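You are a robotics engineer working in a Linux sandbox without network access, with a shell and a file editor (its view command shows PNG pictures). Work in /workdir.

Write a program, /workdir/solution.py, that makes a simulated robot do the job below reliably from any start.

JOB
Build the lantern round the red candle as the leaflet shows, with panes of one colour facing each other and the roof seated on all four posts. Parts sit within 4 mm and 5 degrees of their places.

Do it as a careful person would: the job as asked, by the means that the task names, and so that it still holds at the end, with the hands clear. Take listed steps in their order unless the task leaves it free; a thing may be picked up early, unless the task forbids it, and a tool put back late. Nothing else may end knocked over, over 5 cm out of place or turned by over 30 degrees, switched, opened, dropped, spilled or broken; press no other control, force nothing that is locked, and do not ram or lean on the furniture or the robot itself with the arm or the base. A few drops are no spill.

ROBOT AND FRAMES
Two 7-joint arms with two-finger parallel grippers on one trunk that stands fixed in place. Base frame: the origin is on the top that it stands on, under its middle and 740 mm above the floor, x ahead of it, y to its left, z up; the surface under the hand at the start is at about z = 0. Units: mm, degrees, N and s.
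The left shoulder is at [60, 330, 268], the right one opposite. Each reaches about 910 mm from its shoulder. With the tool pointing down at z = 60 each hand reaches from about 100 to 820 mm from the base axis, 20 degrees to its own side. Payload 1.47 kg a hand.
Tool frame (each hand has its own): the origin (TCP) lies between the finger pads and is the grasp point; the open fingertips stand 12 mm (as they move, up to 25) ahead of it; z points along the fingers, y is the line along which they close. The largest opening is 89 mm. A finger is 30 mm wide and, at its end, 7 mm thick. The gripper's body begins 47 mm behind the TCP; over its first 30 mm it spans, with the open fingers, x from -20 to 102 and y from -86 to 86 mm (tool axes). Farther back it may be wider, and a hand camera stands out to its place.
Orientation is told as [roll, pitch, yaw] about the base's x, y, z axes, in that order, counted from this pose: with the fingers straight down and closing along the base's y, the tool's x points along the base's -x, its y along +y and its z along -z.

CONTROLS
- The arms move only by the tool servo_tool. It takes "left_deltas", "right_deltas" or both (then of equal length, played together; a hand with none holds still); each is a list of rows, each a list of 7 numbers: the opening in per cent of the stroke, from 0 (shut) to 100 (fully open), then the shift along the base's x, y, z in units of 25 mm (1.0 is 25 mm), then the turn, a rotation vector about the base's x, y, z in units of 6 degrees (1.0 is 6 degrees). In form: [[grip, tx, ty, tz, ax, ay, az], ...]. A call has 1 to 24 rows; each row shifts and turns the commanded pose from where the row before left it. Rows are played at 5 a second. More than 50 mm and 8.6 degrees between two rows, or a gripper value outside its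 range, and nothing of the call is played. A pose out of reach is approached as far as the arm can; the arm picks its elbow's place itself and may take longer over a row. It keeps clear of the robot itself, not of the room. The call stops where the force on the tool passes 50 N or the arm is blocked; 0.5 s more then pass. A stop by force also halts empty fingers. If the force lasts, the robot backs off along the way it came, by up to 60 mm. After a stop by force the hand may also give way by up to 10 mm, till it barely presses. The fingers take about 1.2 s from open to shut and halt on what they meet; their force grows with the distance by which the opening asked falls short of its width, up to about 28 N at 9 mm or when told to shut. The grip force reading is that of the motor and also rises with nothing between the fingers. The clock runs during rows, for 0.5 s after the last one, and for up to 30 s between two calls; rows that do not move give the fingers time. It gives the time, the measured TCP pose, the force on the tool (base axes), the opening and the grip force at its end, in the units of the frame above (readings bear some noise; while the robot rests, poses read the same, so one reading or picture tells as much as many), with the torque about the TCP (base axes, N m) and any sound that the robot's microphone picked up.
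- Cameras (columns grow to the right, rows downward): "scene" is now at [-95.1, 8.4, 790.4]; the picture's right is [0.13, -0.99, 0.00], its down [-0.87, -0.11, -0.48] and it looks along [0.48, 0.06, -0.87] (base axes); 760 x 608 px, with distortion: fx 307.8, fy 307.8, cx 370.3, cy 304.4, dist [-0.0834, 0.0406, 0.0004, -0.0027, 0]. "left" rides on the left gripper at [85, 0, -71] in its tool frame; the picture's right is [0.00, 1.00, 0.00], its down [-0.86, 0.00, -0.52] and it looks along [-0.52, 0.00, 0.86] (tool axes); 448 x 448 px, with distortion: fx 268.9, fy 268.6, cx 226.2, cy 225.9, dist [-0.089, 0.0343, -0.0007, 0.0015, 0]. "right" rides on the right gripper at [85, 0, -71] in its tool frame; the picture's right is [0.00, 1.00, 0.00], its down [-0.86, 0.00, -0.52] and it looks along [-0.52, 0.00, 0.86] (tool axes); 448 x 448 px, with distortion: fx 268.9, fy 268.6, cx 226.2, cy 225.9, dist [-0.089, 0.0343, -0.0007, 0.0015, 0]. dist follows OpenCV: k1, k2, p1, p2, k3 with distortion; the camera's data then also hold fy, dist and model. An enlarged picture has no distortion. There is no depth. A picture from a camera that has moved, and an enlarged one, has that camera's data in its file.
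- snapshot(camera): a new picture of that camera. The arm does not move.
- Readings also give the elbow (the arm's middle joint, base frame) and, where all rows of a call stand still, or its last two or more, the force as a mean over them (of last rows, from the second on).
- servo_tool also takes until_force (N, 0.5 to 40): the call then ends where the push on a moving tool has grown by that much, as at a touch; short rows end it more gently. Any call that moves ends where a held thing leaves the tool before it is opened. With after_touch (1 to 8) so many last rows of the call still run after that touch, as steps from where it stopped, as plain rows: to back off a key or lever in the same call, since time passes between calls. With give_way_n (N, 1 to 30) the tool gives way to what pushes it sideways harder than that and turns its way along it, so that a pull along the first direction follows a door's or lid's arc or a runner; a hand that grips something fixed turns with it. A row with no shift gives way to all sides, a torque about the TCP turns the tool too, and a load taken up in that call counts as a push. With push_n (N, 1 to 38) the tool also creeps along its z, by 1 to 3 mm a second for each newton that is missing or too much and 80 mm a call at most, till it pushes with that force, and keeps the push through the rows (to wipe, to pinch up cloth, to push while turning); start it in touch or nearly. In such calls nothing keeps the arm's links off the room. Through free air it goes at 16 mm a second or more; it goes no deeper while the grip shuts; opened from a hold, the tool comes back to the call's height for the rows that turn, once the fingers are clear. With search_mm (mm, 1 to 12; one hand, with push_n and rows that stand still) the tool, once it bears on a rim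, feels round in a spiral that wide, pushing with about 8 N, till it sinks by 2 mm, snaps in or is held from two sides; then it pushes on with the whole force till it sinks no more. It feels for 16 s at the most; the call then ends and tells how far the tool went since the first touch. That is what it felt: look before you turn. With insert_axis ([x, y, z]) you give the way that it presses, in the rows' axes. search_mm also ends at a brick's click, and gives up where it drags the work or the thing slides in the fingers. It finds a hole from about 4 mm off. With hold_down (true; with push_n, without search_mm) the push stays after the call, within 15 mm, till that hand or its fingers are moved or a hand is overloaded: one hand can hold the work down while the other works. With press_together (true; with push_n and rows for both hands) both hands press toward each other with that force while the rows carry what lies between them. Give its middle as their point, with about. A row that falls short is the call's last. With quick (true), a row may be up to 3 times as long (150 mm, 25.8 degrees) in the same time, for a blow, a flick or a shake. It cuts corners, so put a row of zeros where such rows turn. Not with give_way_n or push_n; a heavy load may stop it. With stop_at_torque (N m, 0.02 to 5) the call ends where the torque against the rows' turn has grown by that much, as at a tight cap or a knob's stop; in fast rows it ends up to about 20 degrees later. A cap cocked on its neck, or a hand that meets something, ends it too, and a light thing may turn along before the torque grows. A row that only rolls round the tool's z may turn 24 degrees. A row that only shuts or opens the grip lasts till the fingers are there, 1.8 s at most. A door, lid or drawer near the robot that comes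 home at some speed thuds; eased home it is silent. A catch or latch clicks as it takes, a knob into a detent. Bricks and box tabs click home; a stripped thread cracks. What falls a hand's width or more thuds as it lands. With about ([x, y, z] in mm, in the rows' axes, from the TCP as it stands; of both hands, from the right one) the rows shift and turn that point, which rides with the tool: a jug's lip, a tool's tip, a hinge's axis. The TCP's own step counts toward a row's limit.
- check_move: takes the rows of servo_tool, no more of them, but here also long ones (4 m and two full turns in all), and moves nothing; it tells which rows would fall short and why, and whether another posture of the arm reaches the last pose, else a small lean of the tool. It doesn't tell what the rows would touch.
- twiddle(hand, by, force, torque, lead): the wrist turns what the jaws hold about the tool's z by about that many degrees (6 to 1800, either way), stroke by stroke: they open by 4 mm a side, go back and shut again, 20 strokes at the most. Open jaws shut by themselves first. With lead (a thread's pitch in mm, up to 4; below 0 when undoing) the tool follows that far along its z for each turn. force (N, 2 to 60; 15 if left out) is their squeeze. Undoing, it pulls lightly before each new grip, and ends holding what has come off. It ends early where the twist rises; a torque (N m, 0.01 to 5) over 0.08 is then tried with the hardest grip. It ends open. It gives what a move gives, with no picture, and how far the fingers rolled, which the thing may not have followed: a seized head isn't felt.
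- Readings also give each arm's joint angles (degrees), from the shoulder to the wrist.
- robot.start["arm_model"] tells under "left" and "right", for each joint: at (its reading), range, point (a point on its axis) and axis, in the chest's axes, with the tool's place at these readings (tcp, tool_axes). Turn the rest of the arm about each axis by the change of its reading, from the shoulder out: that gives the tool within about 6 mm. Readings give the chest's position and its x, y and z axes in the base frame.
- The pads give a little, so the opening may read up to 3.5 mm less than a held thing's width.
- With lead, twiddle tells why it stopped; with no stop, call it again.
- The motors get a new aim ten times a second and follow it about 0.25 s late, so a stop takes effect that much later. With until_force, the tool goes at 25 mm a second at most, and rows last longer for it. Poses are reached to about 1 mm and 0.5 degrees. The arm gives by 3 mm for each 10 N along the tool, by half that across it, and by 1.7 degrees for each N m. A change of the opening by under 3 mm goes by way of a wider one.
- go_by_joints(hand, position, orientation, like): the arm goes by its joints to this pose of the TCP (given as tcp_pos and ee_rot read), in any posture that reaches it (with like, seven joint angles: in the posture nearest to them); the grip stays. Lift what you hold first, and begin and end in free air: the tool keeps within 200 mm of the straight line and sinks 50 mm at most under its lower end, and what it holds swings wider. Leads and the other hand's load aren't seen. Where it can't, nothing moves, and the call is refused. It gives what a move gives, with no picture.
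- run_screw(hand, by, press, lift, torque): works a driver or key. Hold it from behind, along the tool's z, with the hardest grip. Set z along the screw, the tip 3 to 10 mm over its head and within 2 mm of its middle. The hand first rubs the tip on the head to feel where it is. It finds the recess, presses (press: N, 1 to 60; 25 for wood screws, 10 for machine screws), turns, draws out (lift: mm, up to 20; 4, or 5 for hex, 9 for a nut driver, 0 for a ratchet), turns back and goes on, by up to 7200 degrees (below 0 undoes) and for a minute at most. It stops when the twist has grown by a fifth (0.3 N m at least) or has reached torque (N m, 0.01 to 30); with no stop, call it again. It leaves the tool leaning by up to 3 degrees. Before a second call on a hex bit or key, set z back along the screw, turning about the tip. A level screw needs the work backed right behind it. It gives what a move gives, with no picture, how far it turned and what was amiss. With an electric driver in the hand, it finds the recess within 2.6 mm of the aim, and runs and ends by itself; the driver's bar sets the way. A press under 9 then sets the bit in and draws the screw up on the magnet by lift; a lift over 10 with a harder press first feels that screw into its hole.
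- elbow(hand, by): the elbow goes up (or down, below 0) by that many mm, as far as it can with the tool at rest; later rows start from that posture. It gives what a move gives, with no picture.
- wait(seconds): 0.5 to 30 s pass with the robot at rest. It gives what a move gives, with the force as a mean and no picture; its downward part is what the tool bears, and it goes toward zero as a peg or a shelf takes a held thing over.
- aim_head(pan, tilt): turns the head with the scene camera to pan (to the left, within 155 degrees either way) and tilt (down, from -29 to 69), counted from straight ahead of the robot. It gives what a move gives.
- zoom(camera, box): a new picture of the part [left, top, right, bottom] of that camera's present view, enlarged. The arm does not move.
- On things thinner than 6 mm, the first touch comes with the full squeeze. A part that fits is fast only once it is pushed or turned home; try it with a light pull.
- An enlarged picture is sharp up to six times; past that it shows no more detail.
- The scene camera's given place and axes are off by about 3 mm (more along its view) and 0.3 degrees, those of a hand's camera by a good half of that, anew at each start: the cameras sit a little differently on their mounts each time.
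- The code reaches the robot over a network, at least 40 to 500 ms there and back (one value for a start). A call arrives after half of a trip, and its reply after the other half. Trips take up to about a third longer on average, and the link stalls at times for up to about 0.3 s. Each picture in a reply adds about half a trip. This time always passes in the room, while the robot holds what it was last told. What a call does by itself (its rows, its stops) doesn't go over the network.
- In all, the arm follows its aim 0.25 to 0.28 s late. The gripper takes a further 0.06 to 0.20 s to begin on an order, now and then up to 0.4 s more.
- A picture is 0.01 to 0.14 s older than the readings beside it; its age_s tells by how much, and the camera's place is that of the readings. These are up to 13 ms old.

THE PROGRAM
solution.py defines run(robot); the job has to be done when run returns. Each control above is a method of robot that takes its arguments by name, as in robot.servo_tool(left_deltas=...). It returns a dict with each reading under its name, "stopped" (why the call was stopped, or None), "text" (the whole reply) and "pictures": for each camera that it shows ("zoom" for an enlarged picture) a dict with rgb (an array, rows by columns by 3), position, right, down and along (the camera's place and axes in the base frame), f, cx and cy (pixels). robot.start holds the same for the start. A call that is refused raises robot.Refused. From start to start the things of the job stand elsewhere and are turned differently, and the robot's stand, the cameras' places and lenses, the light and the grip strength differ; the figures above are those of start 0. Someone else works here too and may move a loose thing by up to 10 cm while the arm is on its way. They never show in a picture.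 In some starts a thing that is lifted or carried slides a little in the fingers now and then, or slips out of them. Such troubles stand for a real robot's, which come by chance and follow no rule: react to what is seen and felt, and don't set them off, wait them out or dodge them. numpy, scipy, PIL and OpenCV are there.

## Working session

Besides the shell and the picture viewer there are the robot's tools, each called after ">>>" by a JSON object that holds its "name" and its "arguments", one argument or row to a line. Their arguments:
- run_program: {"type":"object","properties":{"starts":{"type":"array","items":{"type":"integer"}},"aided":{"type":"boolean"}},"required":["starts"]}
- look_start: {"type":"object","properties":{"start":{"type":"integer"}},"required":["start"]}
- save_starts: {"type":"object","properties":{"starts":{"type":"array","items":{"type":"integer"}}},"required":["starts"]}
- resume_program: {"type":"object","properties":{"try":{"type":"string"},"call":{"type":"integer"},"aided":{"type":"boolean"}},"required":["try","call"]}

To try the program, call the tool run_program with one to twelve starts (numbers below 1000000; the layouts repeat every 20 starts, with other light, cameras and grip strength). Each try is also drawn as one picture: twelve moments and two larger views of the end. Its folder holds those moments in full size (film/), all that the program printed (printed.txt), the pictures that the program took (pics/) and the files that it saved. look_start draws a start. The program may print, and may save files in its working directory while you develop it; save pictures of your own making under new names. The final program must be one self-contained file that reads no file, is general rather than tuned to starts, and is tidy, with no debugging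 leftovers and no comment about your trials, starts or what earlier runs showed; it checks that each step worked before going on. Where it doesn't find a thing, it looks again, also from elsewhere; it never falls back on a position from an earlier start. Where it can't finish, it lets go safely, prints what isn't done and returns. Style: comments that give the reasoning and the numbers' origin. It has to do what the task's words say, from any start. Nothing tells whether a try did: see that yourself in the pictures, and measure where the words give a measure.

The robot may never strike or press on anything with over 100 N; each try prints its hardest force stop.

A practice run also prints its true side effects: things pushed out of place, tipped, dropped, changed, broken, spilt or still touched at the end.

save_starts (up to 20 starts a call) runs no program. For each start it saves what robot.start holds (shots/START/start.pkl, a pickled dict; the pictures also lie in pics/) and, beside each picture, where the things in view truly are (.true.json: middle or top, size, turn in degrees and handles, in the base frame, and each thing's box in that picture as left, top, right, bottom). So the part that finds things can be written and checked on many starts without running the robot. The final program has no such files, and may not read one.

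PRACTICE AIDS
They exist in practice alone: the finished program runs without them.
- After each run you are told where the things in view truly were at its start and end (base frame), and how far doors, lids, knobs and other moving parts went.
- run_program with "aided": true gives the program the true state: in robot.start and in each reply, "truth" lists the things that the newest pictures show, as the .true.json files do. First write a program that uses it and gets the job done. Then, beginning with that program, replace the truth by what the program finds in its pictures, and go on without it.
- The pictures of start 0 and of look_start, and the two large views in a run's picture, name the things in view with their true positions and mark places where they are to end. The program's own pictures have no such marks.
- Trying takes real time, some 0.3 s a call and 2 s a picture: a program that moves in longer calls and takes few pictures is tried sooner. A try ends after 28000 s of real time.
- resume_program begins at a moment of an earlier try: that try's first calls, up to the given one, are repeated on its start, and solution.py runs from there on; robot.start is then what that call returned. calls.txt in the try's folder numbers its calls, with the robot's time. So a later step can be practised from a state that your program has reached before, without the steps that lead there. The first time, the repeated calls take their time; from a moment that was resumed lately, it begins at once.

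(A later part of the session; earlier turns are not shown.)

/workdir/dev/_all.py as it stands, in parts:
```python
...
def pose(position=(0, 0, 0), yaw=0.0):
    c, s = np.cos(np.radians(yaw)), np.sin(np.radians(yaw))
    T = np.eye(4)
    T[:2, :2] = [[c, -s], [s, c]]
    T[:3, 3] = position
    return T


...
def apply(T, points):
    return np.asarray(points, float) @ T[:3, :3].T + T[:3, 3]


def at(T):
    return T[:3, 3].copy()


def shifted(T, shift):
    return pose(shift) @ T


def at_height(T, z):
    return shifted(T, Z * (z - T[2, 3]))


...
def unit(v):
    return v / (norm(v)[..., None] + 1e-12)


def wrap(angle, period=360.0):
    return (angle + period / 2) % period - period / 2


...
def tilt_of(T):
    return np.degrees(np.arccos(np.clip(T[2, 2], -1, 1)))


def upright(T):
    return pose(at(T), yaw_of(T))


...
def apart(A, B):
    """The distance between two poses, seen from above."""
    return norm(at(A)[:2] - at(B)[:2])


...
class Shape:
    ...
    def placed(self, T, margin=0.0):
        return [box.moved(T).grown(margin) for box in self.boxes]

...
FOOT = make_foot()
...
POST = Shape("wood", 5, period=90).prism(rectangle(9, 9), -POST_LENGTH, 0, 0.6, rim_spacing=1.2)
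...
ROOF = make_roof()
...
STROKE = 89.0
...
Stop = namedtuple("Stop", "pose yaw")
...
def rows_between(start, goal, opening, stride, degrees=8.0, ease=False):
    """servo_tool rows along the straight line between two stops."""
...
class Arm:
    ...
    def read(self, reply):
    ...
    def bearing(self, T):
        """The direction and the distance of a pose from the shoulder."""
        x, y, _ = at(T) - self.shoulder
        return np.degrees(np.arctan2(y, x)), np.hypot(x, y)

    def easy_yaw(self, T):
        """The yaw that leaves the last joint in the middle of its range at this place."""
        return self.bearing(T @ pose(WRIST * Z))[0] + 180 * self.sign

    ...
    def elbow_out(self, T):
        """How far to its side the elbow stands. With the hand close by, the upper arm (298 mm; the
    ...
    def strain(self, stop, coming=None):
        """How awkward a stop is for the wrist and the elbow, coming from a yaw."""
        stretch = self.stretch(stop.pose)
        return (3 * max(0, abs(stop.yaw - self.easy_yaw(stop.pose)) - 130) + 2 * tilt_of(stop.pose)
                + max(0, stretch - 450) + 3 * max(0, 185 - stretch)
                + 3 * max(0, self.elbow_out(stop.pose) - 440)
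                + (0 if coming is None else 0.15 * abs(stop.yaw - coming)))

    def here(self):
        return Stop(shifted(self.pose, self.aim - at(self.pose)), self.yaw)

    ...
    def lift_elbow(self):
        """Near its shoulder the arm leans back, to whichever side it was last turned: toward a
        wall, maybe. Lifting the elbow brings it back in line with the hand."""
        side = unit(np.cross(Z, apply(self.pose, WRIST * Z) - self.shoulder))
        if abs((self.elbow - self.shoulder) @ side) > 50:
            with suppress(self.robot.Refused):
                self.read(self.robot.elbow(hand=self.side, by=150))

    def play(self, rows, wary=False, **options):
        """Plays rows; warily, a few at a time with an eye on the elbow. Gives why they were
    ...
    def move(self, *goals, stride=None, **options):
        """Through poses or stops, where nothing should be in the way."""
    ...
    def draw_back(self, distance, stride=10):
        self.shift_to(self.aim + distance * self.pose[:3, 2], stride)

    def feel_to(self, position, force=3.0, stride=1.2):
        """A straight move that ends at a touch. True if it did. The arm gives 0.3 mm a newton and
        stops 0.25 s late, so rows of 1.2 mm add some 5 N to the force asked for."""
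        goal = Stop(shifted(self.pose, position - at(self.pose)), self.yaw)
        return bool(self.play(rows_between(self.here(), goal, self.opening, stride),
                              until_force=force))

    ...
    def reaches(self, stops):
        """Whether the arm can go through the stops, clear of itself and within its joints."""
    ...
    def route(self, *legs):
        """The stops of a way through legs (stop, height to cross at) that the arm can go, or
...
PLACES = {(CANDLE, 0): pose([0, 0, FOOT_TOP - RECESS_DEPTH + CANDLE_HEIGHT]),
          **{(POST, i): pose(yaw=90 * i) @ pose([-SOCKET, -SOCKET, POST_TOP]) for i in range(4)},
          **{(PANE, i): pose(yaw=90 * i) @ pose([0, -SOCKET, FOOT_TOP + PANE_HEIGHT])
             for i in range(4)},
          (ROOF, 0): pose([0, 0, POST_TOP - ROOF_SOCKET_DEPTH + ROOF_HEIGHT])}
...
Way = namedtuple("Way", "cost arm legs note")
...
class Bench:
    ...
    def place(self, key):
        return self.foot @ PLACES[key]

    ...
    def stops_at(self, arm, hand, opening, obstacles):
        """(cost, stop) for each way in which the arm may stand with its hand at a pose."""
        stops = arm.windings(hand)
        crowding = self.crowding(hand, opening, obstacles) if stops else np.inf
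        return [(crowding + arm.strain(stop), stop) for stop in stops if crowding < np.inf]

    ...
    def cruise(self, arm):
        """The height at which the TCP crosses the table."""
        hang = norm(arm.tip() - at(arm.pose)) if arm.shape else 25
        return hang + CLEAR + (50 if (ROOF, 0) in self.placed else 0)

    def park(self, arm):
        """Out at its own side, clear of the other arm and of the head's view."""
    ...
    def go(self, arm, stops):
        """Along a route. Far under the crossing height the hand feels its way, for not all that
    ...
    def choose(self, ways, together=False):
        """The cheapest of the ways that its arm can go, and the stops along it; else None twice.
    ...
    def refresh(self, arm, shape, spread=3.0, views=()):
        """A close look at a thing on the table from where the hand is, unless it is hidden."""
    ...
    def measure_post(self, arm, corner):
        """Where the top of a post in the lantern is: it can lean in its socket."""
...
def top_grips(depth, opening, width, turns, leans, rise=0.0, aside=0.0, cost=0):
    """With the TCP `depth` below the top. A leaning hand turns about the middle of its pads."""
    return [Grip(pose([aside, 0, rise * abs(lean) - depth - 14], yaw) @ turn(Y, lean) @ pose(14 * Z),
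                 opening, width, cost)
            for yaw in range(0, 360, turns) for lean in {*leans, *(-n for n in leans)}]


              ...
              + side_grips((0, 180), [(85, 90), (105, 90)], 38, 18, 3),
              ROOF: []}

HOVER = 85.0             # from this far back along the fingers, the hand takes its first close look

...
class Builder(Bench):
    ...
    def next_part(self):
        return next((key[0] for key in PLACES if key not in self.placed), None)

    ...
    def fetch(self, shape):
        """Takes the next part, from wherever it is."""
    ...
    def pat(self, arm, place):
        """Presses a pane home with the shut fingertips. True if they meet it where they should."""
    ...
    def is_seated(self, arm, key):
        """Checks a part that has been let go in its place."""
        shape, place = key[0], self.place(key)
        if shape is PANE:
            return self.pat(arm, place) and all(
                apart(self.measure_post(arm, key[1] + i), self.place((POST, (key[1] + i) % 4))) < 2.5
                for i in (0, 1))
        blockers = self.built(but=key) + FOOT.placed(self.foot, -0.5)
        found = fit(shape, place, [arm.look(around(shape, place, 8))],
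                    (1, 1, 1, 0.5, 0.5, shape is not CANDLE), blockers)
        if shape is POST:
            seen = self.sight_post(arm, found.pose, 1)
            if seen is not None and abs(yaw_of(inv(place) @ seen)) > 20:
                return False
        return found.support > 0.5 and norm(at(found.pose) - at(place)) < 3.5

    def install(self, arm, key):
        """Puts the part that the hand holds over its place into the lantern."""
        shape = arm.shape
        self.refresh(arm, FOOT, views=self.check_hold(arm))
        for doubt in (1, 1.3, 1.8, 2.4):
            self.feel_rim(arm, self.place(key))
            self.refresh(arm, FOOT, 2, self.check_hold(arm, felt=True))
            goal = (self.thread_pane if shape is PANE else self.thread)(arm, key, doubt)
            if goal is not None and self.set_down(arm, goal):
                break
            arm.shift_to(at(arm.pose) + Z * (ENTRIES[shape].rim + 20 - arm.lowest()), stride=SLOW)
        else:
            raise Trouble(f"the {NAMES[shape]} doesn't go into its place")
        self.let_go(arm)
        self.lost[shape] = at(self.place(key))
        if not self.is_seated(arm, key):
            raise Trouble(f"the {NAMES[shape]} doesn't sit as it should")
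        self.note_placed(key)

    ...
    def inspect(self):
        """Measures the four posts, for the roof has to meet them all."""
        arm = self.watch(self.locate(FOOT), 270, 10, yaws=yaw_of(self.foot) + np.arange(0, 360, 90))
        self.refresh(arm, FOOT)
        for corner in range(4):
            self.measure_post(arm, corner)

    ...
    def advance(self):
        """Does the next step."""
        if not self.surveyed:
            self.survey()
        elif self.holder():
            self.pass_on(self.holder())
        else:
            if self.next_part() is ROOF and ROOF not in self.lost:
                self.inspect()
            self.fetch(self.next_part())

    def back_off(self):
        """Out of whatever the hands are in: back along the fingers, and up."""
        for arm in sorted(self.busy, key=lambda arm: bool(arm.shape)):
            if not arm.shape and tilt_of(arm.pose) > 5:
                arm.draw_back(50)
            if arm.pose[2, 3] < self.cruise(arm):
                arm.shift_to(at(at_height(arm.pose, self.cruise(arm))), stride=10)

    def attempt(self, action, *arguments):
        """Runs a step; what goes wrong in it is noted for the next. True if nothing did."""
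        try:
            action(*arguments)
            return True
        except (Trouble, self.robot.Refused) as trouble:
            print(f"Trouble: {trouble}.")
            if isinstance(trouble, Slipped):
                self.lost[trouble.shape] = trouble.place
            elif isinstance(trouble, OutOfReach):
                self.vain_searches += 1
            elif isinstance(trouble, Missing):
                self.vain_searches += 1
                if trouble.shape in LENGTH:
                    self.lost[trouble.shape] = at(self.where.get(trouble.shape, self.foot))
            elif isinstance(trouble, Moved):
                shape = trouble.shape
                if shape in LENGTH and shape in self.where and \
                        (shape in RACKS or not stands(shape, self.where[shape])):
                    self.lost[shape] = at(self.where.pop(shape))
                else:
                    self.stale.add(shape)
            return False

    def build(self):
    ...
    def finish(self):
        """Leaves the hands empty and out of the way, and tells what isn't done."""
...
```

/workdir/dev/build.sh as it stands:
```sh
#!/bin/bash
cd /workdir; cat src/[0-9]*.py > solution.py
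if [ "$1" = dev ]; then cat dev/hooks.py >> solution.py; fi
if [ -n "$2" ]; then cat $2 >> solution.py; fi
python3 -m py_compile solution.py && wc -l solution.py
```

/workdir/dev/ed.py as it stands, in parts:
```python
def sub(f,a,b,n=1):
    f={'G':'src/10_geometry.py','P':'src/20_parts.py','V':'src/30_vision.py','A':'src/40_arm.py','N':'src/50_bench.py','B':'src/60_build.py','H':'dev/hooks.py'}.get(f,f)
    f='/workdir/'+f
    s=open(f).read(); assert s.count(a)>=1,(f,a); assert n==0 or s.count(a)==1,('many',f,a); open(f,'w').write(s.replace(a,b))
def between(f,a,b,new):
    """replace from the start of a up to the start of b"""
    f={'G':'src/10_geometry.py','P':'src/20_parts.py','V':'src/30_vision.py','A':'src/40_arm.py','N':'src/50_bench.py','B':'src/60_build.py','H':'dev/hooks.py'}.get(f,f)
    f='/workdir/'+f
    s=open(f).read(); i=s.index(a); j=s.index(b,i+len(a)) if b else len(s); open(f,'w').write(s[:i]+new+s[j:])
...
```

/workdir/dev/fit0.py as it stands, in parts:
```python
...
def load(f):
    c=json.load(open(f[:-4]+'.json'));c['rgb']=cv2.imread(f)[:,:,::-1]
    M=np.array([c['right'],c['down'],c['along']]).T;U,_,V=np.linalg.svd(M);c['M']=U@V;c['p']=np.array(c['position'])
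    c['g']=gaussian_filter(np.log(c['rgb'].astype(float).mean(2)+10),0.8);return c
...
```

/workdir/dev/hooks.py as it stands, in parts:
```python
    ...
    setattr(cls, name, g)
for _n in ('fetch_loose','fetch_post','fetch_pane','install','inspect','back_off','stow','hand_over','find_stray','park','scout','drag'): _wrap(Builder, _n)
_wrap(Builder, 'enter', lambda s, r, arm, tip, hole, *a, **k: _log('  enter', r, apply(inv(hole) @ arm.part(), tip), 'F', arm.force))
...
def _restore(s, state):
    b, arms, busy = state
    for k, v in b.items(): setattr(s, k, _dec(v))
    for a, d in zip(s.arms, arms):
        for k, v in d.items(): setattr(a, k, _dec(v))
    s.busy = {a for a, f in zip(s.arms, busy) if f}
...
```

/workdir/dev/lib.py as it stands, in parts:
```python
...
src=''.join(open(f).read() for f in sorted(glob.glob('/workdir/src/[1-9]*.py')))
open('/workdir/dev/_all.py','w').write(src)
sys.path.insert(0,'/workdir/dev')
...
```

```bash
cd /workdir; sed -n 432,470p runs/028_start39/log.txt | cut -c1-200; echo; grep -n "plan\|>> " runs/028_start24/log.txt | head -12 | cut -c1-220; sed -n 55,75p runs/028_start24/log.txt | cut -c1-200; echo; grep -n "plan\|>> \|Trouble" runs/028_start37/log.txt | cut -c1-200 | head -60
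```

```text
[497   682]   let go pane top at [179.11  26.05 163.89] on foot [-49.47  -0.21 163.89] tilt 0.1 F [ 0.2 -0.2 -1.5]
[502   694]   feel pat True lowest 143.17 off [2.27 1.15 4.17] F [-0.1 -0.4  1.4]
[505   696]   fit <genexpr> post s0.77 n104 d [-0.33 -0.84 -0.1   0.08 -0.25 -0.1 ] at [164.6  72.4 157.9] -72.0
[505   696]   fit <genexpr> post s0.77 n105 d [-0.35 -0.84 -0.06  0.08 -0.28 -0.1 ] at [164.6  72.4 157.9] -71.9
[506   696]   fit <genexpr> post s0.67 n78 d [-0.86 -2.06 -0.04 -0.12 -0.1   0.13] at [195.2 -21.1 158. ] 18.3
[506   696]   fit <genexpr> post s0.97 n78 d [-0.85 -3.55 -0.05 -0.27 -0.07  0.03] at [195.7 -22.5 157.9] 18.2
[506   696]   seated False
Trouble: the pane doesn't sit as it should.
[506   696] >> back_off
[506   696] @state
[506   696] >> find_stray
[506   696] >> scout 210
[515   707] ELBOW right
[517   710] ELBOW right
[519   712] ELBOW right
[521   715] ELBOW right
[523   718] ELBOW right
[524   719] ELBOW right
[531   726]   fit pick_out pane s0.27 n502 d [ 1.27 -4.66 -1.22 -1.68 -5.68  3.62] at [168.7 -20.5  43. ] 102.9
[531   726]   fit pick_out pane s0.31 n502 d [ 0.31  4.54  1.22  0.33 -1.37 -2.77] at [136.4  78.3  43. ] -69.4
[531   726]   fit pick_out pane s0.35 n527 d [ 1.13 -4.98 -0.43  0.12  0.85  3.82] at [175.8 -42.2  41.9] 105.6
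[531   726]   fit pick_out pane s0.33 n510 d [ 5.32  7.38 -1.76  1.57 -0.42 -5.93] at [144.6  63.9  47.3] -71.0
[531   726]   fit pick_out pane s0.46 n504 d [ -5.14 -11.09   3.12   0.19  -1.11   1.74] at [ 47.8 -74.9  53. ] -43.5
[531   726]   fit pick_out pane s0.49 n569 d [-4.95  0.61 -0.29  1.4   3.14 -2.12] at [301.9 -35.7 110.8] -95.7
[531   726]   fit pick_out pane s0.36 n506 d [ 0.76  1.23 -6.36  0.68 -1.32  1.14] at [133.9  78.1  48.1] -63.7
[531   726]   fit pick_out pane s0.36 n531 d [-0.34 -3.77 -0.16  1.77  3.53  0.73] at [174.6 -43.1  48.3] 100.7
[531   726]   scouted 0.46 (array([  84.67, -122.15,   50.07]), np.float64(87.20177295509981))
[531   726] >> scout 160
[531   726] >> park
[535   742] ELBOW right
[537   746] ELBOW right
[541   754] ELBOW left
[551   765]   fit pick_out pane s0.30 n474 d [ 4.96  5.74 -0.27  4.33 -1.37 -0.21] at [  62.6 -126.8  128.1] 129.5
[551   765]   fit pick_out pane s0.17 n594 d [ 3.38  3.64  1.28  3.97 -1.25 -1.24] at [ 109.2 -161.    76.9] 158.4
[551   765]   fit pick_out pane s0.28 n550 d [ 1.76 -4.14  1.61 -4.94  2.6  -2.09] at [  61.9 -123.3  130.8] -54.1
[551   765]   fit pick_out pane s0.17 n497 d [ 2.53 -4.21  0.36 -4.95 -0.15 -0.41] at [  60.4 -111.7  123.1] -50.9
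[551   765]   fit pick_out pane s0.25 n562 d [ 2.24  6.99  5.11  2.02 -2.19  5.95] at [  64.3 -130.5  141.6] 128.9
[551   765]   fit pick_out pane s0.30 n580 d [ 5.13  4.06  1.4   5.55 -5.25  0.95] at [  64.  -124.7  126.3] 132.9
[551   765]   fit pick_out pane s0.25 n580 d [ 1.8  -0.93 -6.03  4.34  2.19  6.31] at [ 36.4 -73.4  48.1] 113.9

2:[  0     0] >> park
4:[  3     3] >> park
21:[ 48    49] >> park
38:[ 80    82] >> park
55:[105   108] >> fetch_loose
72:[122   108]   plan left cost 131 [(array([ 172., -177.,  134.]), 236, 'tilt 30'), (array([ 148., -212.,   60.]), 236, 'tilt 30'), (array([ 404., -175.,   76.]), 265, 'tilt 30')]
124:[176   131] >> stow
206:[256   131] >> back_off
208:[259   154] >> install
224:[273   175] >> fetch_post
228:[277   178] >> park
231:[285   188]   plan right cost 26 [(array([331.,  24., 227.]), -104, 'tilt 0'), (array([331.,  24., 142.]), -104, 'tilt 0'), (array([ 455., -138.,  142.]), -95, 'tilt 0')]
[105   108] >> fetch_loose
[106   108]   chk left : row 2, 3, 4, 5, 6 (row 2: the arm would meet the other arm; short by 70.0 mm and 23.0 degrees; another posture of the arm reaches the last pos
[107   108]   chk left : row 5, 6, 7, 8, 9 (row 5: the arm would meet the other arm; short by 36.0 mm and 4.0 degrees; another posture of the arm reaches the last pose
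[108   108]   chk left : row 4, 5, 6, 7, 8 (row 4: the arm would meet the other arm; short by 44.0 mm and 7.0 degrees; another posture of the arm reaches the last pose
[109   108]   chk left : row 6, 7, 8, 9, 10 (row 6: the arm would meet the other arm; short by 35.0 mm and 3.0 degrees; another posture of the arm reaches the last pos
[110   108]   chk left : row 2, 3, 4 (row 2: the arm would meet the other arm; short by 70.0 mm and 23.0 degrees; no clear posture reaches the last pose from here; it 
[111   108]   chk left : row 5, 6, 7 (row 5: the arm would meet the other arm; short by 36.0 mm and 4.0 degrees; no clear posture reaches the last pose from here; it d
[112   108]   chk left : row 4, 5, 6 (row 4: the arm would meet the other arm; short by 44.0 mm and 7.0 degrees; no clear posture reaches the last pose from here; it d
[113   108]   chk left : row 6, 7, 8 (row 6: the arm would meet the other arm; short by 35.0 mm and 3.0 degrees; no clear posture reaches the last pose from here; it d
[114   108]   chk left : row 3, 4, 5, 6 (row 3: the arm would meet the other arm; short by 20.0 mm and 15.0 degrees; another posture of the arm reaches the last pose)
[115   108]   chk left : row 5, 6, 7, 8, 9 (row 5: the arm would meet the other arm; short by 54.0 mm and 10.0 degrees; another posture of the arm reaches the last pos
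[116   108]   chk left : row 4, 5, 6, 7, 8 (row 4: the arm would meet the other arm; short by 45.0 mm and 13.0 degrees; another posture of the arm reaches the last pos
[117   108]   chk left : row 6, 7, 8, 9, 10 (row 6: the arm would meet the other arm; short by 55.0 mm and 9.0 degrees; another posture of the arm reaches the last pos
[118   108]   chk left : row 3, 4, 5 (row 3: the arm would meet the other arm; short by 20.0 mm and 15.0 degrees; another posture of the arm reaches the last pose)
[119   108]   chk left : row 5, 6, 7 (row 5: the arm would meet the other arm; short by 54.0 mm and 10.0 degrees; another posture of the arm reaches the last pose)
[120   108]   chk left : row 4, 5, 6 (row 4: the arm would meet the other arm; short by 45.0 mm and 13.0 degrees; another posture of the arm reaches the last pose)
[121   108]   chk left : row 6, 7, 8 (row 6: the arm would meet the other arm; short by 55.0 mm and 9.0 degrees; another posture of the arm reaches the last pose)
[122   108]   plan left cost 131 [(array([ 172., -177.,  134.]), 236, 'tilt 30'), (array([ 148., -212.,   60.]), 236, 'tilt 30'), (array([ 404., -175.,   76.]), 265, 'tilt 30')]
[126   119]   fit <genexpr> candle s0.87 n106 d [-2.3  -1.95  0.   -0.    0.   -0.13] at [ 141.8 -219.4   70. ] -4.3
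[126   119]   fit <genexpr> candle s0.89 n105 d [-2.31 -1.99  0.   -0.   -0.    3.65] at [ 141.8 -219.4   70. ] -0.6
[128   122]   fit <genexpr> candle s0.80 n105 d [ 0.08  0.36  0.   -0.    0.   -0.17] at [ 141.9 -219.1   70. ] -0.7

2:[  0     0] >> park
4:[  5     6] >> park
50:[ 58    42] >> park
77:[101    87] >> fetch_loose
78:[101    87] >> park
99:[131   102]   plan left cost 97 [(array([ 224., -133.,  144.]), 57, 'tilt 15'), (array([ 236., -115.,   62.]), 57, 'tilt 15'), (array([ 83., 144.,  78.]), 126, 'tilt 15')]
107:[143   132] >> install
123:[157   153] >> fetch_post
128:[162   158] >> park
139:[179   167]   plan right cost 57 [(array([334.,  13., 227.]), -57, 'tilt 0'), (array([334.,  13., 142.]), -57, 'tilt 0'), (array([105.,  84., 142.]), -204, 'tilt 0')]
148:[194   197] >> install
154:Trouble: the right arm fell short.
155:[198   200] >> back_off
157:[201   204] >> install
163:Trouble: the right arm fell short.
164:[205   207] >> back_off
166:[206   210] >> stow
172:[213   225] >> fetch_loose
188:[234   230]   plan right cost 13 [(array([240., -61., 219.]), -29, 'tilt 0'), (array([240., -61., 134.]), -29, 'tilt 0'), (array([104.,  84., 142.]), -114, 'tilt 0')]
199:[251   257] >> install
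216:[266   279] >> fetch_post
264:[325   283] >> park
267:[333   303]   plan left cost 319 [(array([289.,  81., 224.]), 124, 'tilt 15'), (array([301.,  62., 142.]), 124, 'tilt 15'), (array([142., 168., 142.]), 246, 'tilt 15')]
277:[351   332] >> install
295:[370   361] >> fetch_post
300:[375   366] >> park
331:[417   375]   plan left cost 401 [(array([274., 105., 227.]), 124, 'tilt 0'), (array([274., 105., 142.]), 124, 'tilt 0'), (array([ 18., 123., 142.]), 246, 'tilt 0')]
338:[432   409] >> install
355:[448   434] >> fetch_post
365:[462   451] >> park
401:[509   460]   plan left cost 1102 [(array([229., 172., 224.]), 304, 'tilt 15'), (array([241., 154., 142.]), 304, 'tilt 15'), (array([ 55., 207., 142.]), 66, 'tilt 15')]
414:[533   510] >> install
431:[549   534] >> fetch_pane
432:[549   534] >> park
450:[566   553]   plan right cost 256 [(array([ 411., -240.,  222.]), -157, 'tilt 0'), (array([ 411., -240.,  137.]), -157, 'tilt 0'), (array([125., 128., 153.]), -114, 'tilt 0')]
459:[579   581] >> install
485:[609   628] >> fetch_pane
521:[645   633] >> park
524:[652   647]   plan left cost 831 [(array([ 359., -118.,  222.]), 24, 'tilt 0'), (array([ 359., -118.,  137.]), 24, 'tilt 0'), (array([ 36., 166., 153.]), 66, 'tilt 0')]
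533:[665   676] >> install
558:[692   719] >> fetch_pane
559:[692   719] >> park
580:[714   738]   plan right cost 273 [(array([ 394., -199.,  222.]), -157, 'tilt 0'), (array([ 394., -199.,  137.]), -157, 'tilt 0'), (array([ 61., 103., 153.]), -204, 'tilt 0')]
589:[727   766] >> install
615:[757   814] >> fetch_pane
656:[799   821] >> park
658:[805   835]   plan left cost 458 [(array([ 331., -178.,  194.]), 24, 'tilt 30'), (array([ 370., -161.,  120.]), 24, 'tilt 30'), (array([106., 188., 136.]), 156, 'tilt 30')]
668:[820   865] >> install
693:[847   908] >> inspect
694:[847   908] >> park
707:[860   922] >> fetch_loose
710:[863   922]   plan right cost 54 [(array([ 298., -395.,  151.]), -162, 'tilt 12'), (array([ 281., -401.,   68.]), -162, 'tilt 12'), (array([ 83., 146., 216.]), -204, 'tilt 12')]
720:[881   963] >> install
765:[979  1109] >> back_off
766:[980  1111] >> park
```

```bash
cd /workdir; for s in 20 22 23 24 35 36 37 39; do echo "== $s  $(grep -c chk runs/028_start$s/log.txt) chk; $(grep -c ELBOW runs/028_start$s/log.txt) elb; $(tail -1 runs/028_start$s/calls.txt)"; done; cat dev/kin.py | head -60; cat runs/028_start39/printed.txt | head -40 | cut -c1-200
```

```text
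== 20  372 chk; 19 elb; 882 1057.7 s check_move
== 22  0 chk; 17 elb; 477 654.0 s servo_tool
== 23  0 chk; 17 elb; 497 735.6 s elbow
== 24  140 chk; 22 elb; 693 788.5 s servo_tool
== 35  0 chk; 43 elb; 574 817.5 s elbow
== 36  120 chk; 35 elb; 694 888.9 s elbow
== 37  232 chk; 72 elb; 988 1120.8 s elbow
== 39  120 chk; 85 elb; 809 1047.1 s elbow
import pickle,numpy as np
from scipy.spatial.transform import Rotation as R
from scipy.optimize import least_squares
np.set_printoptions(precision=1,suppress=True,linewidth=170)
M=pickle.load(open('/workdir/shots/0/start.pkl','rb'))['arm_model']
def fk(side,q):
    m=M[side]; T=np.eye(4); pts=[]
    for a,p,ax,qq in zip(m['at'],m['point'],m['axis'],q):
        pts.append(T[:3,:3]@p+T[:3,3]+[0,0,268])
        S=np.eye(4); S[:3,:3]=R.from_rotvec(np.array(ax)/np.linalg.norm(ax)*(qq-a),degrees=True).as_matrix(); S[:3,3]=p-S[:3,:3]@p; T=T@S
    return T[:3,:3]@m['tcp']+T[:3,3]+[0,0,268], T[:3,:3]@np.array(m['tool_axes']).T, pts
if __name__=='__main__':
    print(*fk('right',[0]*7),sep='\n')
    # planar posture: min radius by height, tool down
    for z in (60,100,150,200,250,300,350,400,450):
        out=[]
        for r in range(60,400,10):
            f=lambda x:np.r_[(fk('right',[0,x[0],0,x[1],0,x[2],0])[0]-[60+r,-330,z]),100*(fk('right',[0,x[0],0,x[1],0,x[2],0])[1][:,2]-[0,0,-1])]
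            s=least_squares(f,[-30,140,60],bounds=([-116,-3,-95],[118,181,178]))
            if s.cost<1: out.append((r,s.x))
            if len(out)>0: break
        print(z,out)
Trouble: the pane doesn't sit as it should.
The lantern is built.
[809  1047] END
```

```bash
cd /workdir; sed -n 405,432p runs/028_start39/log.txt | cut -c1-170; echo ...; sed -n 470,640p runs/028_start39/log.txt | grep -v "pick_out\|ELBOW\|chk" | cut -c1-170 | head -70
```

```text
[463   625]   plan right cost 319 [(array([ 253., -291.,  222.]), -180, 'tilt 0'), (array([ 253., -291.,  137.]), -180, 'tilt 0'), (array([271.,  57., 153.]), -72, 'tilt 
[466   628]   fit <genexpr> pane block s0.79 n164 d [ 0.07  0.01 -0.   -0.   -0.    0.01] at [ 252.4 -268.4   -0. ] 90.4
[466   628]   fit <genexpr> pane block s0.79 n164 d [ 0.07  0.01 -0.   -0.   -0.    0.01] at [ 252.4 -268.4   -0. ] 90.4
[468   632]   fit <genexpr> pane block s0.76 n164 d [-0.22 -0.01 -0.   -0.    0.    0.03] at [ 252.5 -268.7   -0. ] 90.4
[468   632]   fit <genexpr> pane block s0.76 n164 d [-0.22 -0.01 -0.   -0.    0.    0.03] at [ 252.5 -268.7   -0. ] 90.4
[469   635]   feel grasp False lowest 119.82 off [-0.52  0.26  0.3 ] F [ 0.7 -0.7  0.4]
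[470   636]   feel grasp False lowest 113.22 off [0.68 0.46 0.7 ] F [-0.6 -0.5  0.3]
[473   643]   weigh 0.70 pane
[473   643] @state
[476   650] >> install
[477   650]   fit check_hold pane s0.96 n90 d [ 1.54  1.28 -0.05 -0.   -0.07  0.06] at [179.5  24.8 304.3] -71.6
[477   650]   hold [ 2.21  1.28 -9.76 -0.    0.03  0.06] w 2.9
[478   650]   fit <genexpr> foot s0.85 n213 d [ 0.31 -0.33  0.    0.   -0.    0.01] at [225.9  41.5   0. ] 18.2
[478   650]   fit <genexpr> foot s0.85 n213 d [ 0.31 -0.33  0.    0.   -0.    0.01] at [225.9  41.5   0. ] 18.2
[481   658]   felt [ 2.21  1.28 -9.8 ]
[483   658]   fit check_hold pane s0.99 n103 d [ 0.44  0.59 -0.21  0.1   0.06  0.05] at [180.7  26.6 284.6] -71.7
[483   658]   hold [  2.65   1.88 -10.01   0.09   0.09   0.11] w 2.9
[484   658]   fit <genexpr> foot s0.98 n217 d [ 0.17  0.14  0.    0.   -0.   -0.  ] at [226.1  41.7   0. ] 18.2
[484   658]   fit <genexpr> foot s0.98 n217 d [ 0.17  0.14  0.    0.   -0.   -0.  ] at [226.1  41.7   0. ] 18.2
[485   658]   fit <genexpr> post s0.92 n132 d [-0.12 -0.28 -0.05  0.1  -0.26 -0.21] at [165.2  72.4 157.9] -72.1
[485   658]   fit <genexpr> post s0.91 n132 d [-0.13 -0.28 -0.05  0.1  -0.26 -0.2 ] at [165.2  72.4 157.9] -72.0
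[486   658]   fit <genexpr> post s0.98 n72 d [-0.15 -0.28 -0.12 -0.22 -0.13  0.07] at [195.3 -19.2 157.9] 18.2
[486   658]   fit <genexpr> post s0.99 n74 d [-0.16 -0.23 -0.11 -0.73 -0.14  0.07] at [195.3 -19.2 157.9] 18.2
[489   665]   enter True [-1.36  0.21 -5.55] F [-0.3  0.3 -0.2]
[491   668]   miss [ 0.26 -1.23] z 0.03 aim [0. 0.]
[494   672]   enter True [-0.06  0.48 -3.37] F [-1.  -1.2 -0.3]
[497   682]   set_down True [ 0.16 -1.05 -3.1 ] F [ 0.2 -0.2 -1.5]
[497   682]   let go pane top at [179.11  26.05 163.89] on foot [-49.47  -0.21 163.89] tilt 0.1 F [ 0.2 -0.2 -1.5]
...
[551   765]   scouted 0.30 (array([  55.25, -110.25,   70.88]), np.float64(17.5497769037239))
[551   765] >> scout 210
[551   765] >> park
[572   813]   scouted 0.97 (array([181.39,  24.03,  84.79]), np.float64(0.19575202370125613))
[572   813] >> scout 160
[595   855]   scouted 0.94 (array([181.33,  23.99,  84.13]), np.float64(0.10494789767629337))
[595   855] >> fetch_loose
[595   855] @state
[595   855] >> fetch_pane
[603   875]   fit <genexpr> pane block s0.84 n164 d [ 0.13 -0.02 -0.   -0.   -0.   -0.06] at [ 252.5 -268.5   -0. ] 90.4
[603   875]   fit <genexpr> pane block s0.84 n164 d [ 0.13 -0.02 -0.   -0.   -0.   -0.06] at [ 252.5 -268.5   -0. ] 90.4
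[604   875]   fit <genexpr> pane s0.06 n119 d [ 1.16 -0.09  0.   -0.01 -0.11  0.1 ] at [ 251.8 -338.2  127.9] -179.5
[604   875]   fit <genexpr> pane s0.11 n119 d [-1.02  0.08  0.01 -0.01  0.16 -0.21] at [ 253.9 -330.8  127.9] -179.8
[604   875]   fit <genexpr> pane s0.06 n119 d [ 1.07 -0.29  0.01 -0.18 -0.15  0.17] at [ 251.6 -294.1  128. ] -179.4
[604   875]   fit <genexpr> pane s0.16 n119 d [-0.51 -1.13 -0.07  0.12  0.04  0.87] at [ 253.1 -285.6  127.8] -178.7
[604   875]   fit <genexpr> pane s0.85 n119 d [ 0.03 -0.27  0.04  0.32 -0.11 -0.19] at [ 252.3 -250.1  128. ] -179.8
[604   875]   fit <genexpr> pane s0.16 n119 d [ 2.15  0.72 -0.    0.25 -0.18 -0.15] at [ 250.2 -243.5  128. ] -179.8
[604   875]   fit <genexpr> pane s0.05 n119 d [-1.07 -0.03 -0.01 -0.03  0.15  0.23] at [ 253.1 -206.3  127.9] -179.4
[604   875]   fit <genexpr> pane s0.03 n119 d [-0.79 -0.12  0.01 -0.05  0.12  0.07] at [ 252.8 -198.6  127.9] -179.5
[604   875]   panes {2: 'frosted'}
[605   875]   plan right cost 69 [(array([ 252., -247.,  207.]), -180, 'tilt 0'), (array([ 252., -247.,  122.]), -180, 'tilt 0'), (array([272.,  57., 138.]), -72, 'tilt 0
[608   878]   fit <genexpr> pane block s0.79 n164 d [-0.01 -0.13  0.   -0.    0.    0.06] at [ 252.6 -268.5    0. ] 90.4
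[608   878]   fit <genexpr> pane block s0.79 n164 d [-0.01 -0.13  0.   -0.    0.    0.06] at [ 252.6 -268.5    0. ] 90.4
[610   882]   fit <genexpr> pane block s0.84 n164 d [-0.12  0.11 -0.   -0.    0.    0.01] at [ 252.5 -268.7   -0. ] 90.5
[610   882]   fit <genexpr> pane block s0.84 n164 d [-0.12  0.11 -0.   -0.    0.    0.01] at [ 252.5 -268.7   -0. ] 90.5
[611   885]   feel grasp False lowest 104.46 off [ 0.58  0.07 -0.4 ] F [-0.8 -1.1  0.6]
[612   886]   feel grasp False lowest 98.26 off [0.68 0.27 0.4 ] F [ 0.3 -0.2 -0.1]
[615   893]   weigh 0.94 pane
[615   893] @state
[618   900] >> install
[619   900]   fit check_hold pane s0.97 n95 d [-0.08  1.19 -0.35 -0.03 -0.82  0.2 ] at [273.2  58.2 303.1] -71.7
[619   900]   hold [ 0.46  1.19  5.25 -0.03 -1.22  0.2 ] w 2.7
[620   900]   fit <genexpr> foot s0.94 n217 d [-0.42  0.1  -0.    0.   -0.   -0.02] at [225.6  41.6  -0. ] 18.1
[620   900]   fit <genexpr> foot s0.94 n217 d [-0.42  0.1  -0.    0.   -0.   -0.02] at [225.6  41.6  -0. ] 18.1
[623   908]   felt [0.44 1.18 6.08]
[625   908]   fit check_hold pane s0.99 n104 d [ 1.27 -0.1  -0.52  0.19  0.47  0.06] at [272.2  53.9 285.4] -72.0
[625   908]   hold [ 1.73  1.09  5.59  0.16 -0.74  0.27] w 2.7
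[626   908]   fit <genexpr> foot s0.87 n214 d [ 0.23 -0.04  0.    0.    0.    0.04] at [225.9  41.7   0. ] 18.2
[626   908]   fit <genexpr> foot s0.87 n214 d [ 0.23 -0.04  0.    0.    0.    0.04] at [225.9  41.7   0. ] 18.2
[627   908]   fit <genexpr> post s0.77 n51 d [-2.43  0.22 -0.03 -0.09  0.22  0.71] at [287.    8.6 158. ] 108.9
[627   908]   fit <genexpr> post s0.97 n49 d [-4.54  0.24 -0.02 -0.05 -0.3  -0.07] at [287.6   6.6 158. ] 108.1
[628   908]   fit <genexpr> post s0.86 n132 d [-0.04 -0.05 -0.05  0.2   0.07  0.11] at [256.5 102.3 158. ] -161.7
[628   908]   fit <genexpr> post s0.86 n132 d [-0.04 -0.04 -0.06  0.19  0.07  0.1 ] at [256.5 102.3 157.9] -161.7
[632   917]   enter True [ 0.12 -1.94 -3.81] F [ 0.4 -0.4 -1.1]
[634   920]   enter True [-0.22 -0.18 -5.08] F [ 0.3  0.  -0.8]
[637   930]   set_down True [-0.28  0.39 -4.34] F [-0.8  1.  -1.2]
[637   930]   let go pane top at [272.61  55.03 162.66] on foot [ 48.59  -1.88 162.66] tilt 0.1 F [-0.8  1.  -1.2]
[642   941]   feel pat True lowest 143.52 off [0.92 1.12 4.52] F [ 0.5 -1.   0.4]
[645   944]   fit <genexpr> post s0.89 n77 d [-0.49  0.44 -0.17 -0.09  0.2   1.33] at [286.2  10.4 157.8] 109.5
[645   944]   fit <genexpr> post s0.95 n78 d [-0.32  0.44 -0.17 -0.05  1.37  1.29] at [286.1  10.6 157.8] 109.5
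[646   944]   fit <genexpr> post s0.74 n105 d [ 0.48  0.3   0.08 -0.08  0.04 -0.63] at [256.1 101.8 158.1] -162.5
[646   944]   fit <genexpr> post s0.74 n105 d [ 0.48  0.31  0.07 -0.09  0.04 -0.63] at [256.1 101.8 158.1] -162.5
[646   944]   seated True
[646   944] @state
[646   944] >> inspect
[649   946]   fit <genexpr> foot s0.78 n139 d [-0.02  0.22  0.   -0.   -0.   -0.02] at [225.8  41.9   0. ] 18.2
[649   946]   fit <genexpr> foot s0.78 n139 d [-0.02  0.22  0.   -0.   -0.   -0.02] at [225.8  41.9   0. ] 18.2
[650   946]   fit <genexpr> post s0.95 n86 d [-0.28 -0.21  0.09 -0.18 -0.16 -0.88] at [194.9 -19.  158.1] 17.3
[650   946]   fit <genexpr> post s0.95 n86 d [-0.28 -0.17  0.08 -0.58 -0.04 -0.84] at [194.9 -18.9 158.1] 17.3
[651   946]   fit <genexpr> post s0.87 n85 d [-0.36 -0.09  0.1   0.15  0.23  1.62] at [286.5  10.9 158.1] 109.8
[651   946]   fit <genexpr> post s0.86 n86 d [-0.32 -0.09  0.07 -0.01  0.79  1.5 ] at [286.5  10.9 158.1] 109.7
[652   946]   fit <genexpr> post s0.92 n136 d [ 0.1  -0.35  0.02  0.36  0.81 -0.77] at [256.2 102.7 158. ] -162.6
[652   946]   fit <genexpr> post s0.92 n137 d [ 0.11 -0.34  0.03  0.37  0.91 -0.72] at [256.2 102.7 158. ] -162.6
[653   946]   fit <genexpr> post s0.91 n150 d [ 0.04 -0.36 -0.2  -0.23 -0.23  1.12] at [164.9  72.4 157.8] -70.7
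[653   946]   fit <genexpr> post s0.84 n154 d [-0.03 -0.28 -0.04 -0.74 -0.53  1.2 ] at [164.9  72.5 158. ] -70.6
[653   946] >> fetch_loose
[653   946] >> park
```

```bash
cd /workdir
cat > dev/probe_sh.py <<'E'

def run(robot):
    import re
    b = Builder(robot); left, right = b.arms
    b.park(right); b.park(left)
    out = []
    def chk(arm, stops):
        rows = [row for p, q in zip([arm.here()] + stops, stops) for row in rows_between(p, q, STROKE, 2000, 170)]
        t = robot.check_move(left_deltas=np.array(rows).tolist())['text']
        m = re.search(r'row (\d+): ([^;]*); short by ([\d.]+)', t)
        return None if not m else (int(m[1]) - len(rows), m[2][-12:], float(m[3]))
    left.move(*left.route((Stop(pose([330, -100, 330], 110), 110), 330)))
    for home in ((330, -450, 390), (200, -560, 390), (450, -330, 480)):
        T = pose(home); y = right.easy_yaw(T)
        right.move(*right.route((Stop(T @ pose(yaw=y), y), 390))); right.lift_elbow()
        out.append('home %s J %s elbow %s' % (home, right.joints, right.elbow))
        for ang in (35, 60):
            for cam in (0, 90, 180, -90):      # where the camera points, from "away from the shoulder"
                yaw = wrap(ang + 180 + cam - 110) + 110
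                res = []
                for z in (66, 150, 210, 270, 340):
                    P = lambda r: Stop(pose(apply(pose(right.shoulder, ang), [r, 0, z]), yaw), yaw)
                    r = chk(left, [P(300), P(60)])
                    res.append('ok' if r is None else ('%.0f' % (60 + r[2]) if r[0] == 0 and 'other' in r[1] else '%d:%s' % (r[0], r[1][-5:])))
                out.append('  ang %d cam %d: %s' % (ang, cam, ' '.join(res)))
    print('\n'.join(out))
E
dev/build.sh clean dev/probe_sh.py
```

```text
2227 solution.py
```

>>> {"name": "run_program", "arguments": {
  "starts": [0]
}}

```text
start 0: the program ran to its end; ended at 33 s after 139 calls; force stops 0; side effects: none; picture: runs/029_start0/film.png
truly, at the start (base frame, mm): lantern foot middle [403.0, 62.0, 12.0], turned 44.0 degrees; pillar candle middle [526.0, 364.0, 40.0], turned -100.0 degrees; grooved post middle [361.0, 383.0, 83.0], turned 60.0 degrees; grooved post middle [333.0, 336.0, 83.0], turned 150.0 degrees; grooved post middle [306.0, 288.0, 83.0], turned -30.0 degrees; grooved post middle [279.0, 240.0, 83.0], turned 150.0 degrees; amber pane middle [438.0, -84.0, 68.0], turned -5.0 degrees; frosted pane middle [434.0, -128.0, 68.0], turned -5.0 degrees; amber pane middle [427.0, -215.0, 68.0], turned -5.0 degrees; frosted pane middle [431.0, -168.0, 68.0], turned -5.0 degrees; lantern roof middle [182.0, -219.0, 33.0], turned 86.0 degrees; post block middle [320.0, 312.0, 15.0], turned -120.0 degrees; pane block middle [433.0, -148.0, 15.0], turned -95.0 degrees; leaflet middle [621.0, 87.0, 133.0], turned -92.0 degrees; wooden lid middle [638.0, 470.0, 79.0], turned -96.0 degrees; candle middle [638.0, 470.0, 40.0], turned -96.0 degrees
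truly, at the end (base frame, mm): lantern foot middle [403.0, 62.0, 12.0], turned 44.0 degrees; pillar candle middle [526.0, 364.0, 40.0], turned -100.0 degrees; grooved post middle [361.0, 383.0, 83.0], turned 60.0 degrees; grooved post middle [333.0, 336.0, 83.0], turned 150.0 degrees; grooved post middle [306.0, 288.0, 83.0], turned -30.0 degrees; grooved post middle [279.0, 240.0, 83.0], turned 150.0 degrees; amber pane middle [438.0, -84.0, 68.0], turned -5.0 degrees; frosted pane middle [434.0, -128.0, 68.0], turned -5.0 degrees; amber pane middle [427.0, -215.0, 68.0], turned -5.0 degrees; frosted pane middle [431.0, -168.0, 68.0], turned -5.0 degrees; lantern roof middle [182.0, -219.0, 33.0], turned 86.0 degrees; pane block middle [433.0, -148.0, 15.0], turned -95.0 degrees; leaflet middle [621.0, 87.0, 133.0], turned -92.0 degrees
home (330, -450, 390) J [-38.7, -34.0, 9.6, 120.1, 5.4, 93.7, -6.5] elbow [ -29.3 -248.9  539. ]
  ang 35 cam 0: 169 189 182 149 141
  ang 35 cam 90: 168 198 217 190 157
  ang 35 cam 180: 177 235 235 200 142
  ang 35 cam -90: 177 193 217 191 165
  ang 60 cam 0: 179 192 199 182 152
  ang 60 cam 90: 181 205 226 221 195
  ang 60 cam 180: 182 239 254 237 200
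  ang 60 cam -90: 183 200 225 224 199
home (200, -560, 390) J [-53.7, -37.8, -3.6, 122.7, -2.0, 95.3, 2.0] elbow [ -25.8 -220.1  532.1]
  ang 35 cam 0: 175 194 194 163 150
  ang 35 cam 90: 177 205 226 211 184
  ang 35 cam 180: 177 240 248 225 150
  ang 35 cam -90: 186 200 224 213 185
  ang 60 cam 0: 181 189 201 198 165
  ang 60 cam 90: 183 188 224 224 206
  ang 60 cam 180: 183 226 254 253 212
  ang 60 cam -90: 183 200 224 225 210
home (450, -330, 480) J [-27.4, -10.4, 23.4, 84.7, 4.3, 104.7, -3.3] elbow [  65.8 -309.2  566.8]
  ang 35 cam 0: 158 179 176 169 152
  ang 35 cam 90: 156 175 205 192 184
  ang 35 cam 180: 0: body 223 229 220 197
  ang 35 cam -90: 162 172 206 194 185
  ang 60 cam 0: 176 192 197 182 152
  ang 60 cam 90: 180 207 224 223 202
  ang 60 cam 180: 180 240 251 239 213
  ang 60 cam -90: 187 203 225 225 203
```

```bash
cd /workdir; cat dev/ed.py; python3 - <<'E'
import pickle,glob,numpy as np,sys
sys.path.insert(0,'dev')
for d in sorted(glob.glob('runs/028_*')):
    S=pickle.load(open(d+'/states.pkl','rb')); row=[]
    for n,(b,_,_) in S.items():
        offs=[np.hypot(*(abs(T[:2,3])-48)) for k,T in b['placed'].items() if k[0][1]=='post']
        if offs and max(offs)>0.01: row.append('%.1f'%max(offs))
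    print(d[-2:],' '.join(row[:14]))
E
```

```text
def sub(f,a,b,n=1):
    f={'G':'src/10_geometry.py','P':'src/20_parts.py','V':'src/30_vision.py','A':'src/40_arm.py','N':'src/50_bench.py','B':'src/60_build.py','H':'dev/hooks.py'}.get(f,f)
    f='/workdir/'+f
    s=open(f).read(); assert s.count(a)>=1,(f,a); assert n==0 or s.count(a)==1,('many',f,a); open(f,'w').write(s.replace(a,b))
def between(f,a,b,new):
    """replace from the start of a up to the start of b"""
    f={'G':'src/10_geometry.py','P':'src/20_parts.py','V':'src/30_vision.py','A':'src/40_arm.py','N':'src/50_bench.py','B':'src/60_build.py','H':'dev/hooks.py'}.get(f,f)
    f='/workdir/'+f
    s=open(f).read(); i=s.index(a); j=s.index(b,i+len(a)) if b else len(s); open(f,'w').write(s[:i]+new+s[j:])
G,P,V,A,N,B,H,S='G','P','V','A','N','B','H','src/35_stray.py'
20 0.4 0.4 1.0 1.0 1.0 1.0 0.7 0.6 0.6 0.6 0.6 0.6 0.6 0.6
22 0.4 0.4 0.4 0.4 0.4 0.4 0.5 0.6
23 1.2 1.2 1.2 1.2 0.7 0.7 1.1 0.6
24 0.7 0.7 0.7 0.7 1.3 1.3 1.3 0.4
35 0.6 0.6 0.8 0.8 0.8 0.8 0.5 0.6 0.9
36 0.3 0.3 0.7 0.7 0.7 0.7 0.6 0.4
37 0.8 0.8 0.8 0.8 0.7 0.7 1.0 0.6
39 0.4 0.4 0.4 0.4 3.7 3.7 3.7 3.7 0.4
```

```bash
cd /workdir; cat > /tmp/e1.py <<'E'
import sys; sys.path.insert(0,'/workdir/dev')
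from ed import *
sub(A,'''        """How awkward a stop is for the wrist and the elbow, coming from a yaw."""
        stretch = self.stretch(stop.pose)
''','''        """How awkward a stop is for the wrist and the elbow, coming from a yaw. The arms keep the
        hand's body some 210 mm from the other shoulder, and its camera some 170."""
        stretch = self.stretch(stop.pose)
        body, camera = (self.partner.bearing(stop.pose @ T)[1] for T in (pose(100 * Z), self.camera))
''')
sub(A,'''                + 3 * max(0, self.elbow_out(stop.pose) - 440)
''','''                + 3 * max(0, self.elbow_out(stop.pose) - 440)
                + 6 * max(0, 225 - body, 185 - camera)
''')
between(B,'''    def back_off(self):''','''    def attempt(''','''    def back_off(self):
        """Out of whatever the hands are in: back along the fingers, and up. Beside a shoulder or
        the mast there may be no way up; there is more room toward the middle of the table."""
        for arm in sorted(self.busy, key=lambda arm: bool(arm.shape)):
            if not arm.shape and tilt_of(arm.pose) > 5:
                arm.draw_back(50)
            for _ in range(4):
                if arm.pose[2, 3] < self.cruise(arm):
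                    top = Stop(at_height(arm.here().pose, self.cruise(arm)), arm.yaw)
                    arm.play(rows_between(arm.here(), top, arm.opening, 10))
                if arm.pose[2, 3] > 335 or arm.reaches([Stop(at_height(arm.pose, 340), arm.yaw)]):
                    break
                inward = unit((330 * X - at(arm.pose)) * [1, 1, 0])
                arm.feel_to(at(arm.pose) + 40 * inward, stride=4)

''')
sub(B,'''            return self.pat(arm, place) and all(
                apart(self.measure_post(arm, key[1] + i), self.place((POST, (key[1] + i) % 4))) < 2.5
                for i in (0, 1))
''','''            seated = self.pat(arm, place)
            for corner in (key[1], key[1] + 1):
                self.measure_post(arm, corner)
            return seated
''')
sub(B,'''    def install(self, arm, key):''','''    def leans(self, key):
        """An upright post is seen within 1.3 mm of its place; the roof's sockets allow 1.5."""
        return key in self.placed and apart(self.placed[key], PLACES[key]) > 1.7

    def straighten(self, key):
        """A pane that is a tight fit can lever a post outward. Taken by its top, above the panes,
        and set upright, the post gives way at its lower end instead."""
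        top = upright(self.foot @ self.placed[key])
        obstacles = self.obstacles(but=top)
        way, stops = self.choose([
            Way(cost + 25 * (arm not in self.busy) + 0.15 * abs(stop.yaw - arm.yaw), arm,
                [(Stop(shifted(stop.pose, 50 * Z), stop.yaw), self.cruise(arm)), (stop, 0)], grip)
            for arm in self.arms if arm.calibrated for grip in PINCHES
            for cost, stop in self.stops_at(arm, top @ grip.hand, grip.opening, obstacles)])
        if way is None:
            return
        arm, grip = way.arm, way.note
        arm.opening = grip.opening
        self.go(arm, stops[:-1])
        self.refresh(arm, FOOT)
        top = upright(self.measure_post(arm, key[1]))
        if self.leans(key) and not arm.feel_to(at(top @ grip.hand), stride=3):
            arm.grip(0)
            arm.feel_to(at(self.place(key) @ grip.hand), force=8, stride=0.6)
            arm.grip(grip.opening)
            arm.draw_back(50)
            self.measure_post(arm, key[1])

    def install(self, arm, key):''')
sub(B,'''              ROOF: []}
''','''              ROOF: []}
PINCHES = top_grips(-14.5, 36, 18, 90, (0, 15), rise=0.26)     # a post's top, above the panes
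''')
sub(B,'''                self.inspect()
            self.fetch(self.next_part())''','''                self.inspect()
            for key in PLACES:
                if key[0] is POST and self.leans(key):
                    self.straighten(key)
            self.fetch(self.next_part())''')
sub(H,"'park','scout','drag')","'park','scout','drag','straighten')")
E
python3 /tmp/e1.py; cat > dev/res1.py <<'E'

def _run0(robot):
    b = Builder(robot); _restore(b, STATE); AFTER(b)
    try: b.build()
    finally: b.finish()
E
cat > dev/mkres.py <<'E'
# mkres.py RUN CALL [python for AFTER(b)] -> /tmp/res.py with the pickled state embedded
import sys,pickle,base64
S=pickle.load(open('/workdir/runs/%s/states.pkl'%sys.argv[1],'rb')); n=int(sys.argv[2])
print(sorted(S))
open('/tmp/res.py','w').write('\nimport base64\nSTATE=_pk.loads(base64.b64decode(%r))\ndef AFTER(b):\n    %s\n'%(base64.b64encode(pickle.dumps(S[n])),sys.argv[3] if len(sys.argv)>3 else 'pass')+open('/workdir/dev/res1.py').read())
E
python3 dev/mkres.py 028_start39 506 "b.lost.clear(); b.note_placed(next(k for k,T in b.targets(PANE) if apart(T, pose([180,25,0]))<10))"; dev/build.sh dev /tmp/res.py; sed -n 505,507p runs/028_start39/calls.txt
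```

```text
[0, 86, 133, 151, 174, 196, 226, 260, 292, 310, 329, 349, 377, 407, 424, 454, 473, 506, 595, 615, 646, 782]
2393 solution.py
505 696.5 s zoom
506 696.9 s zoom
507 697.3 s check_move
```

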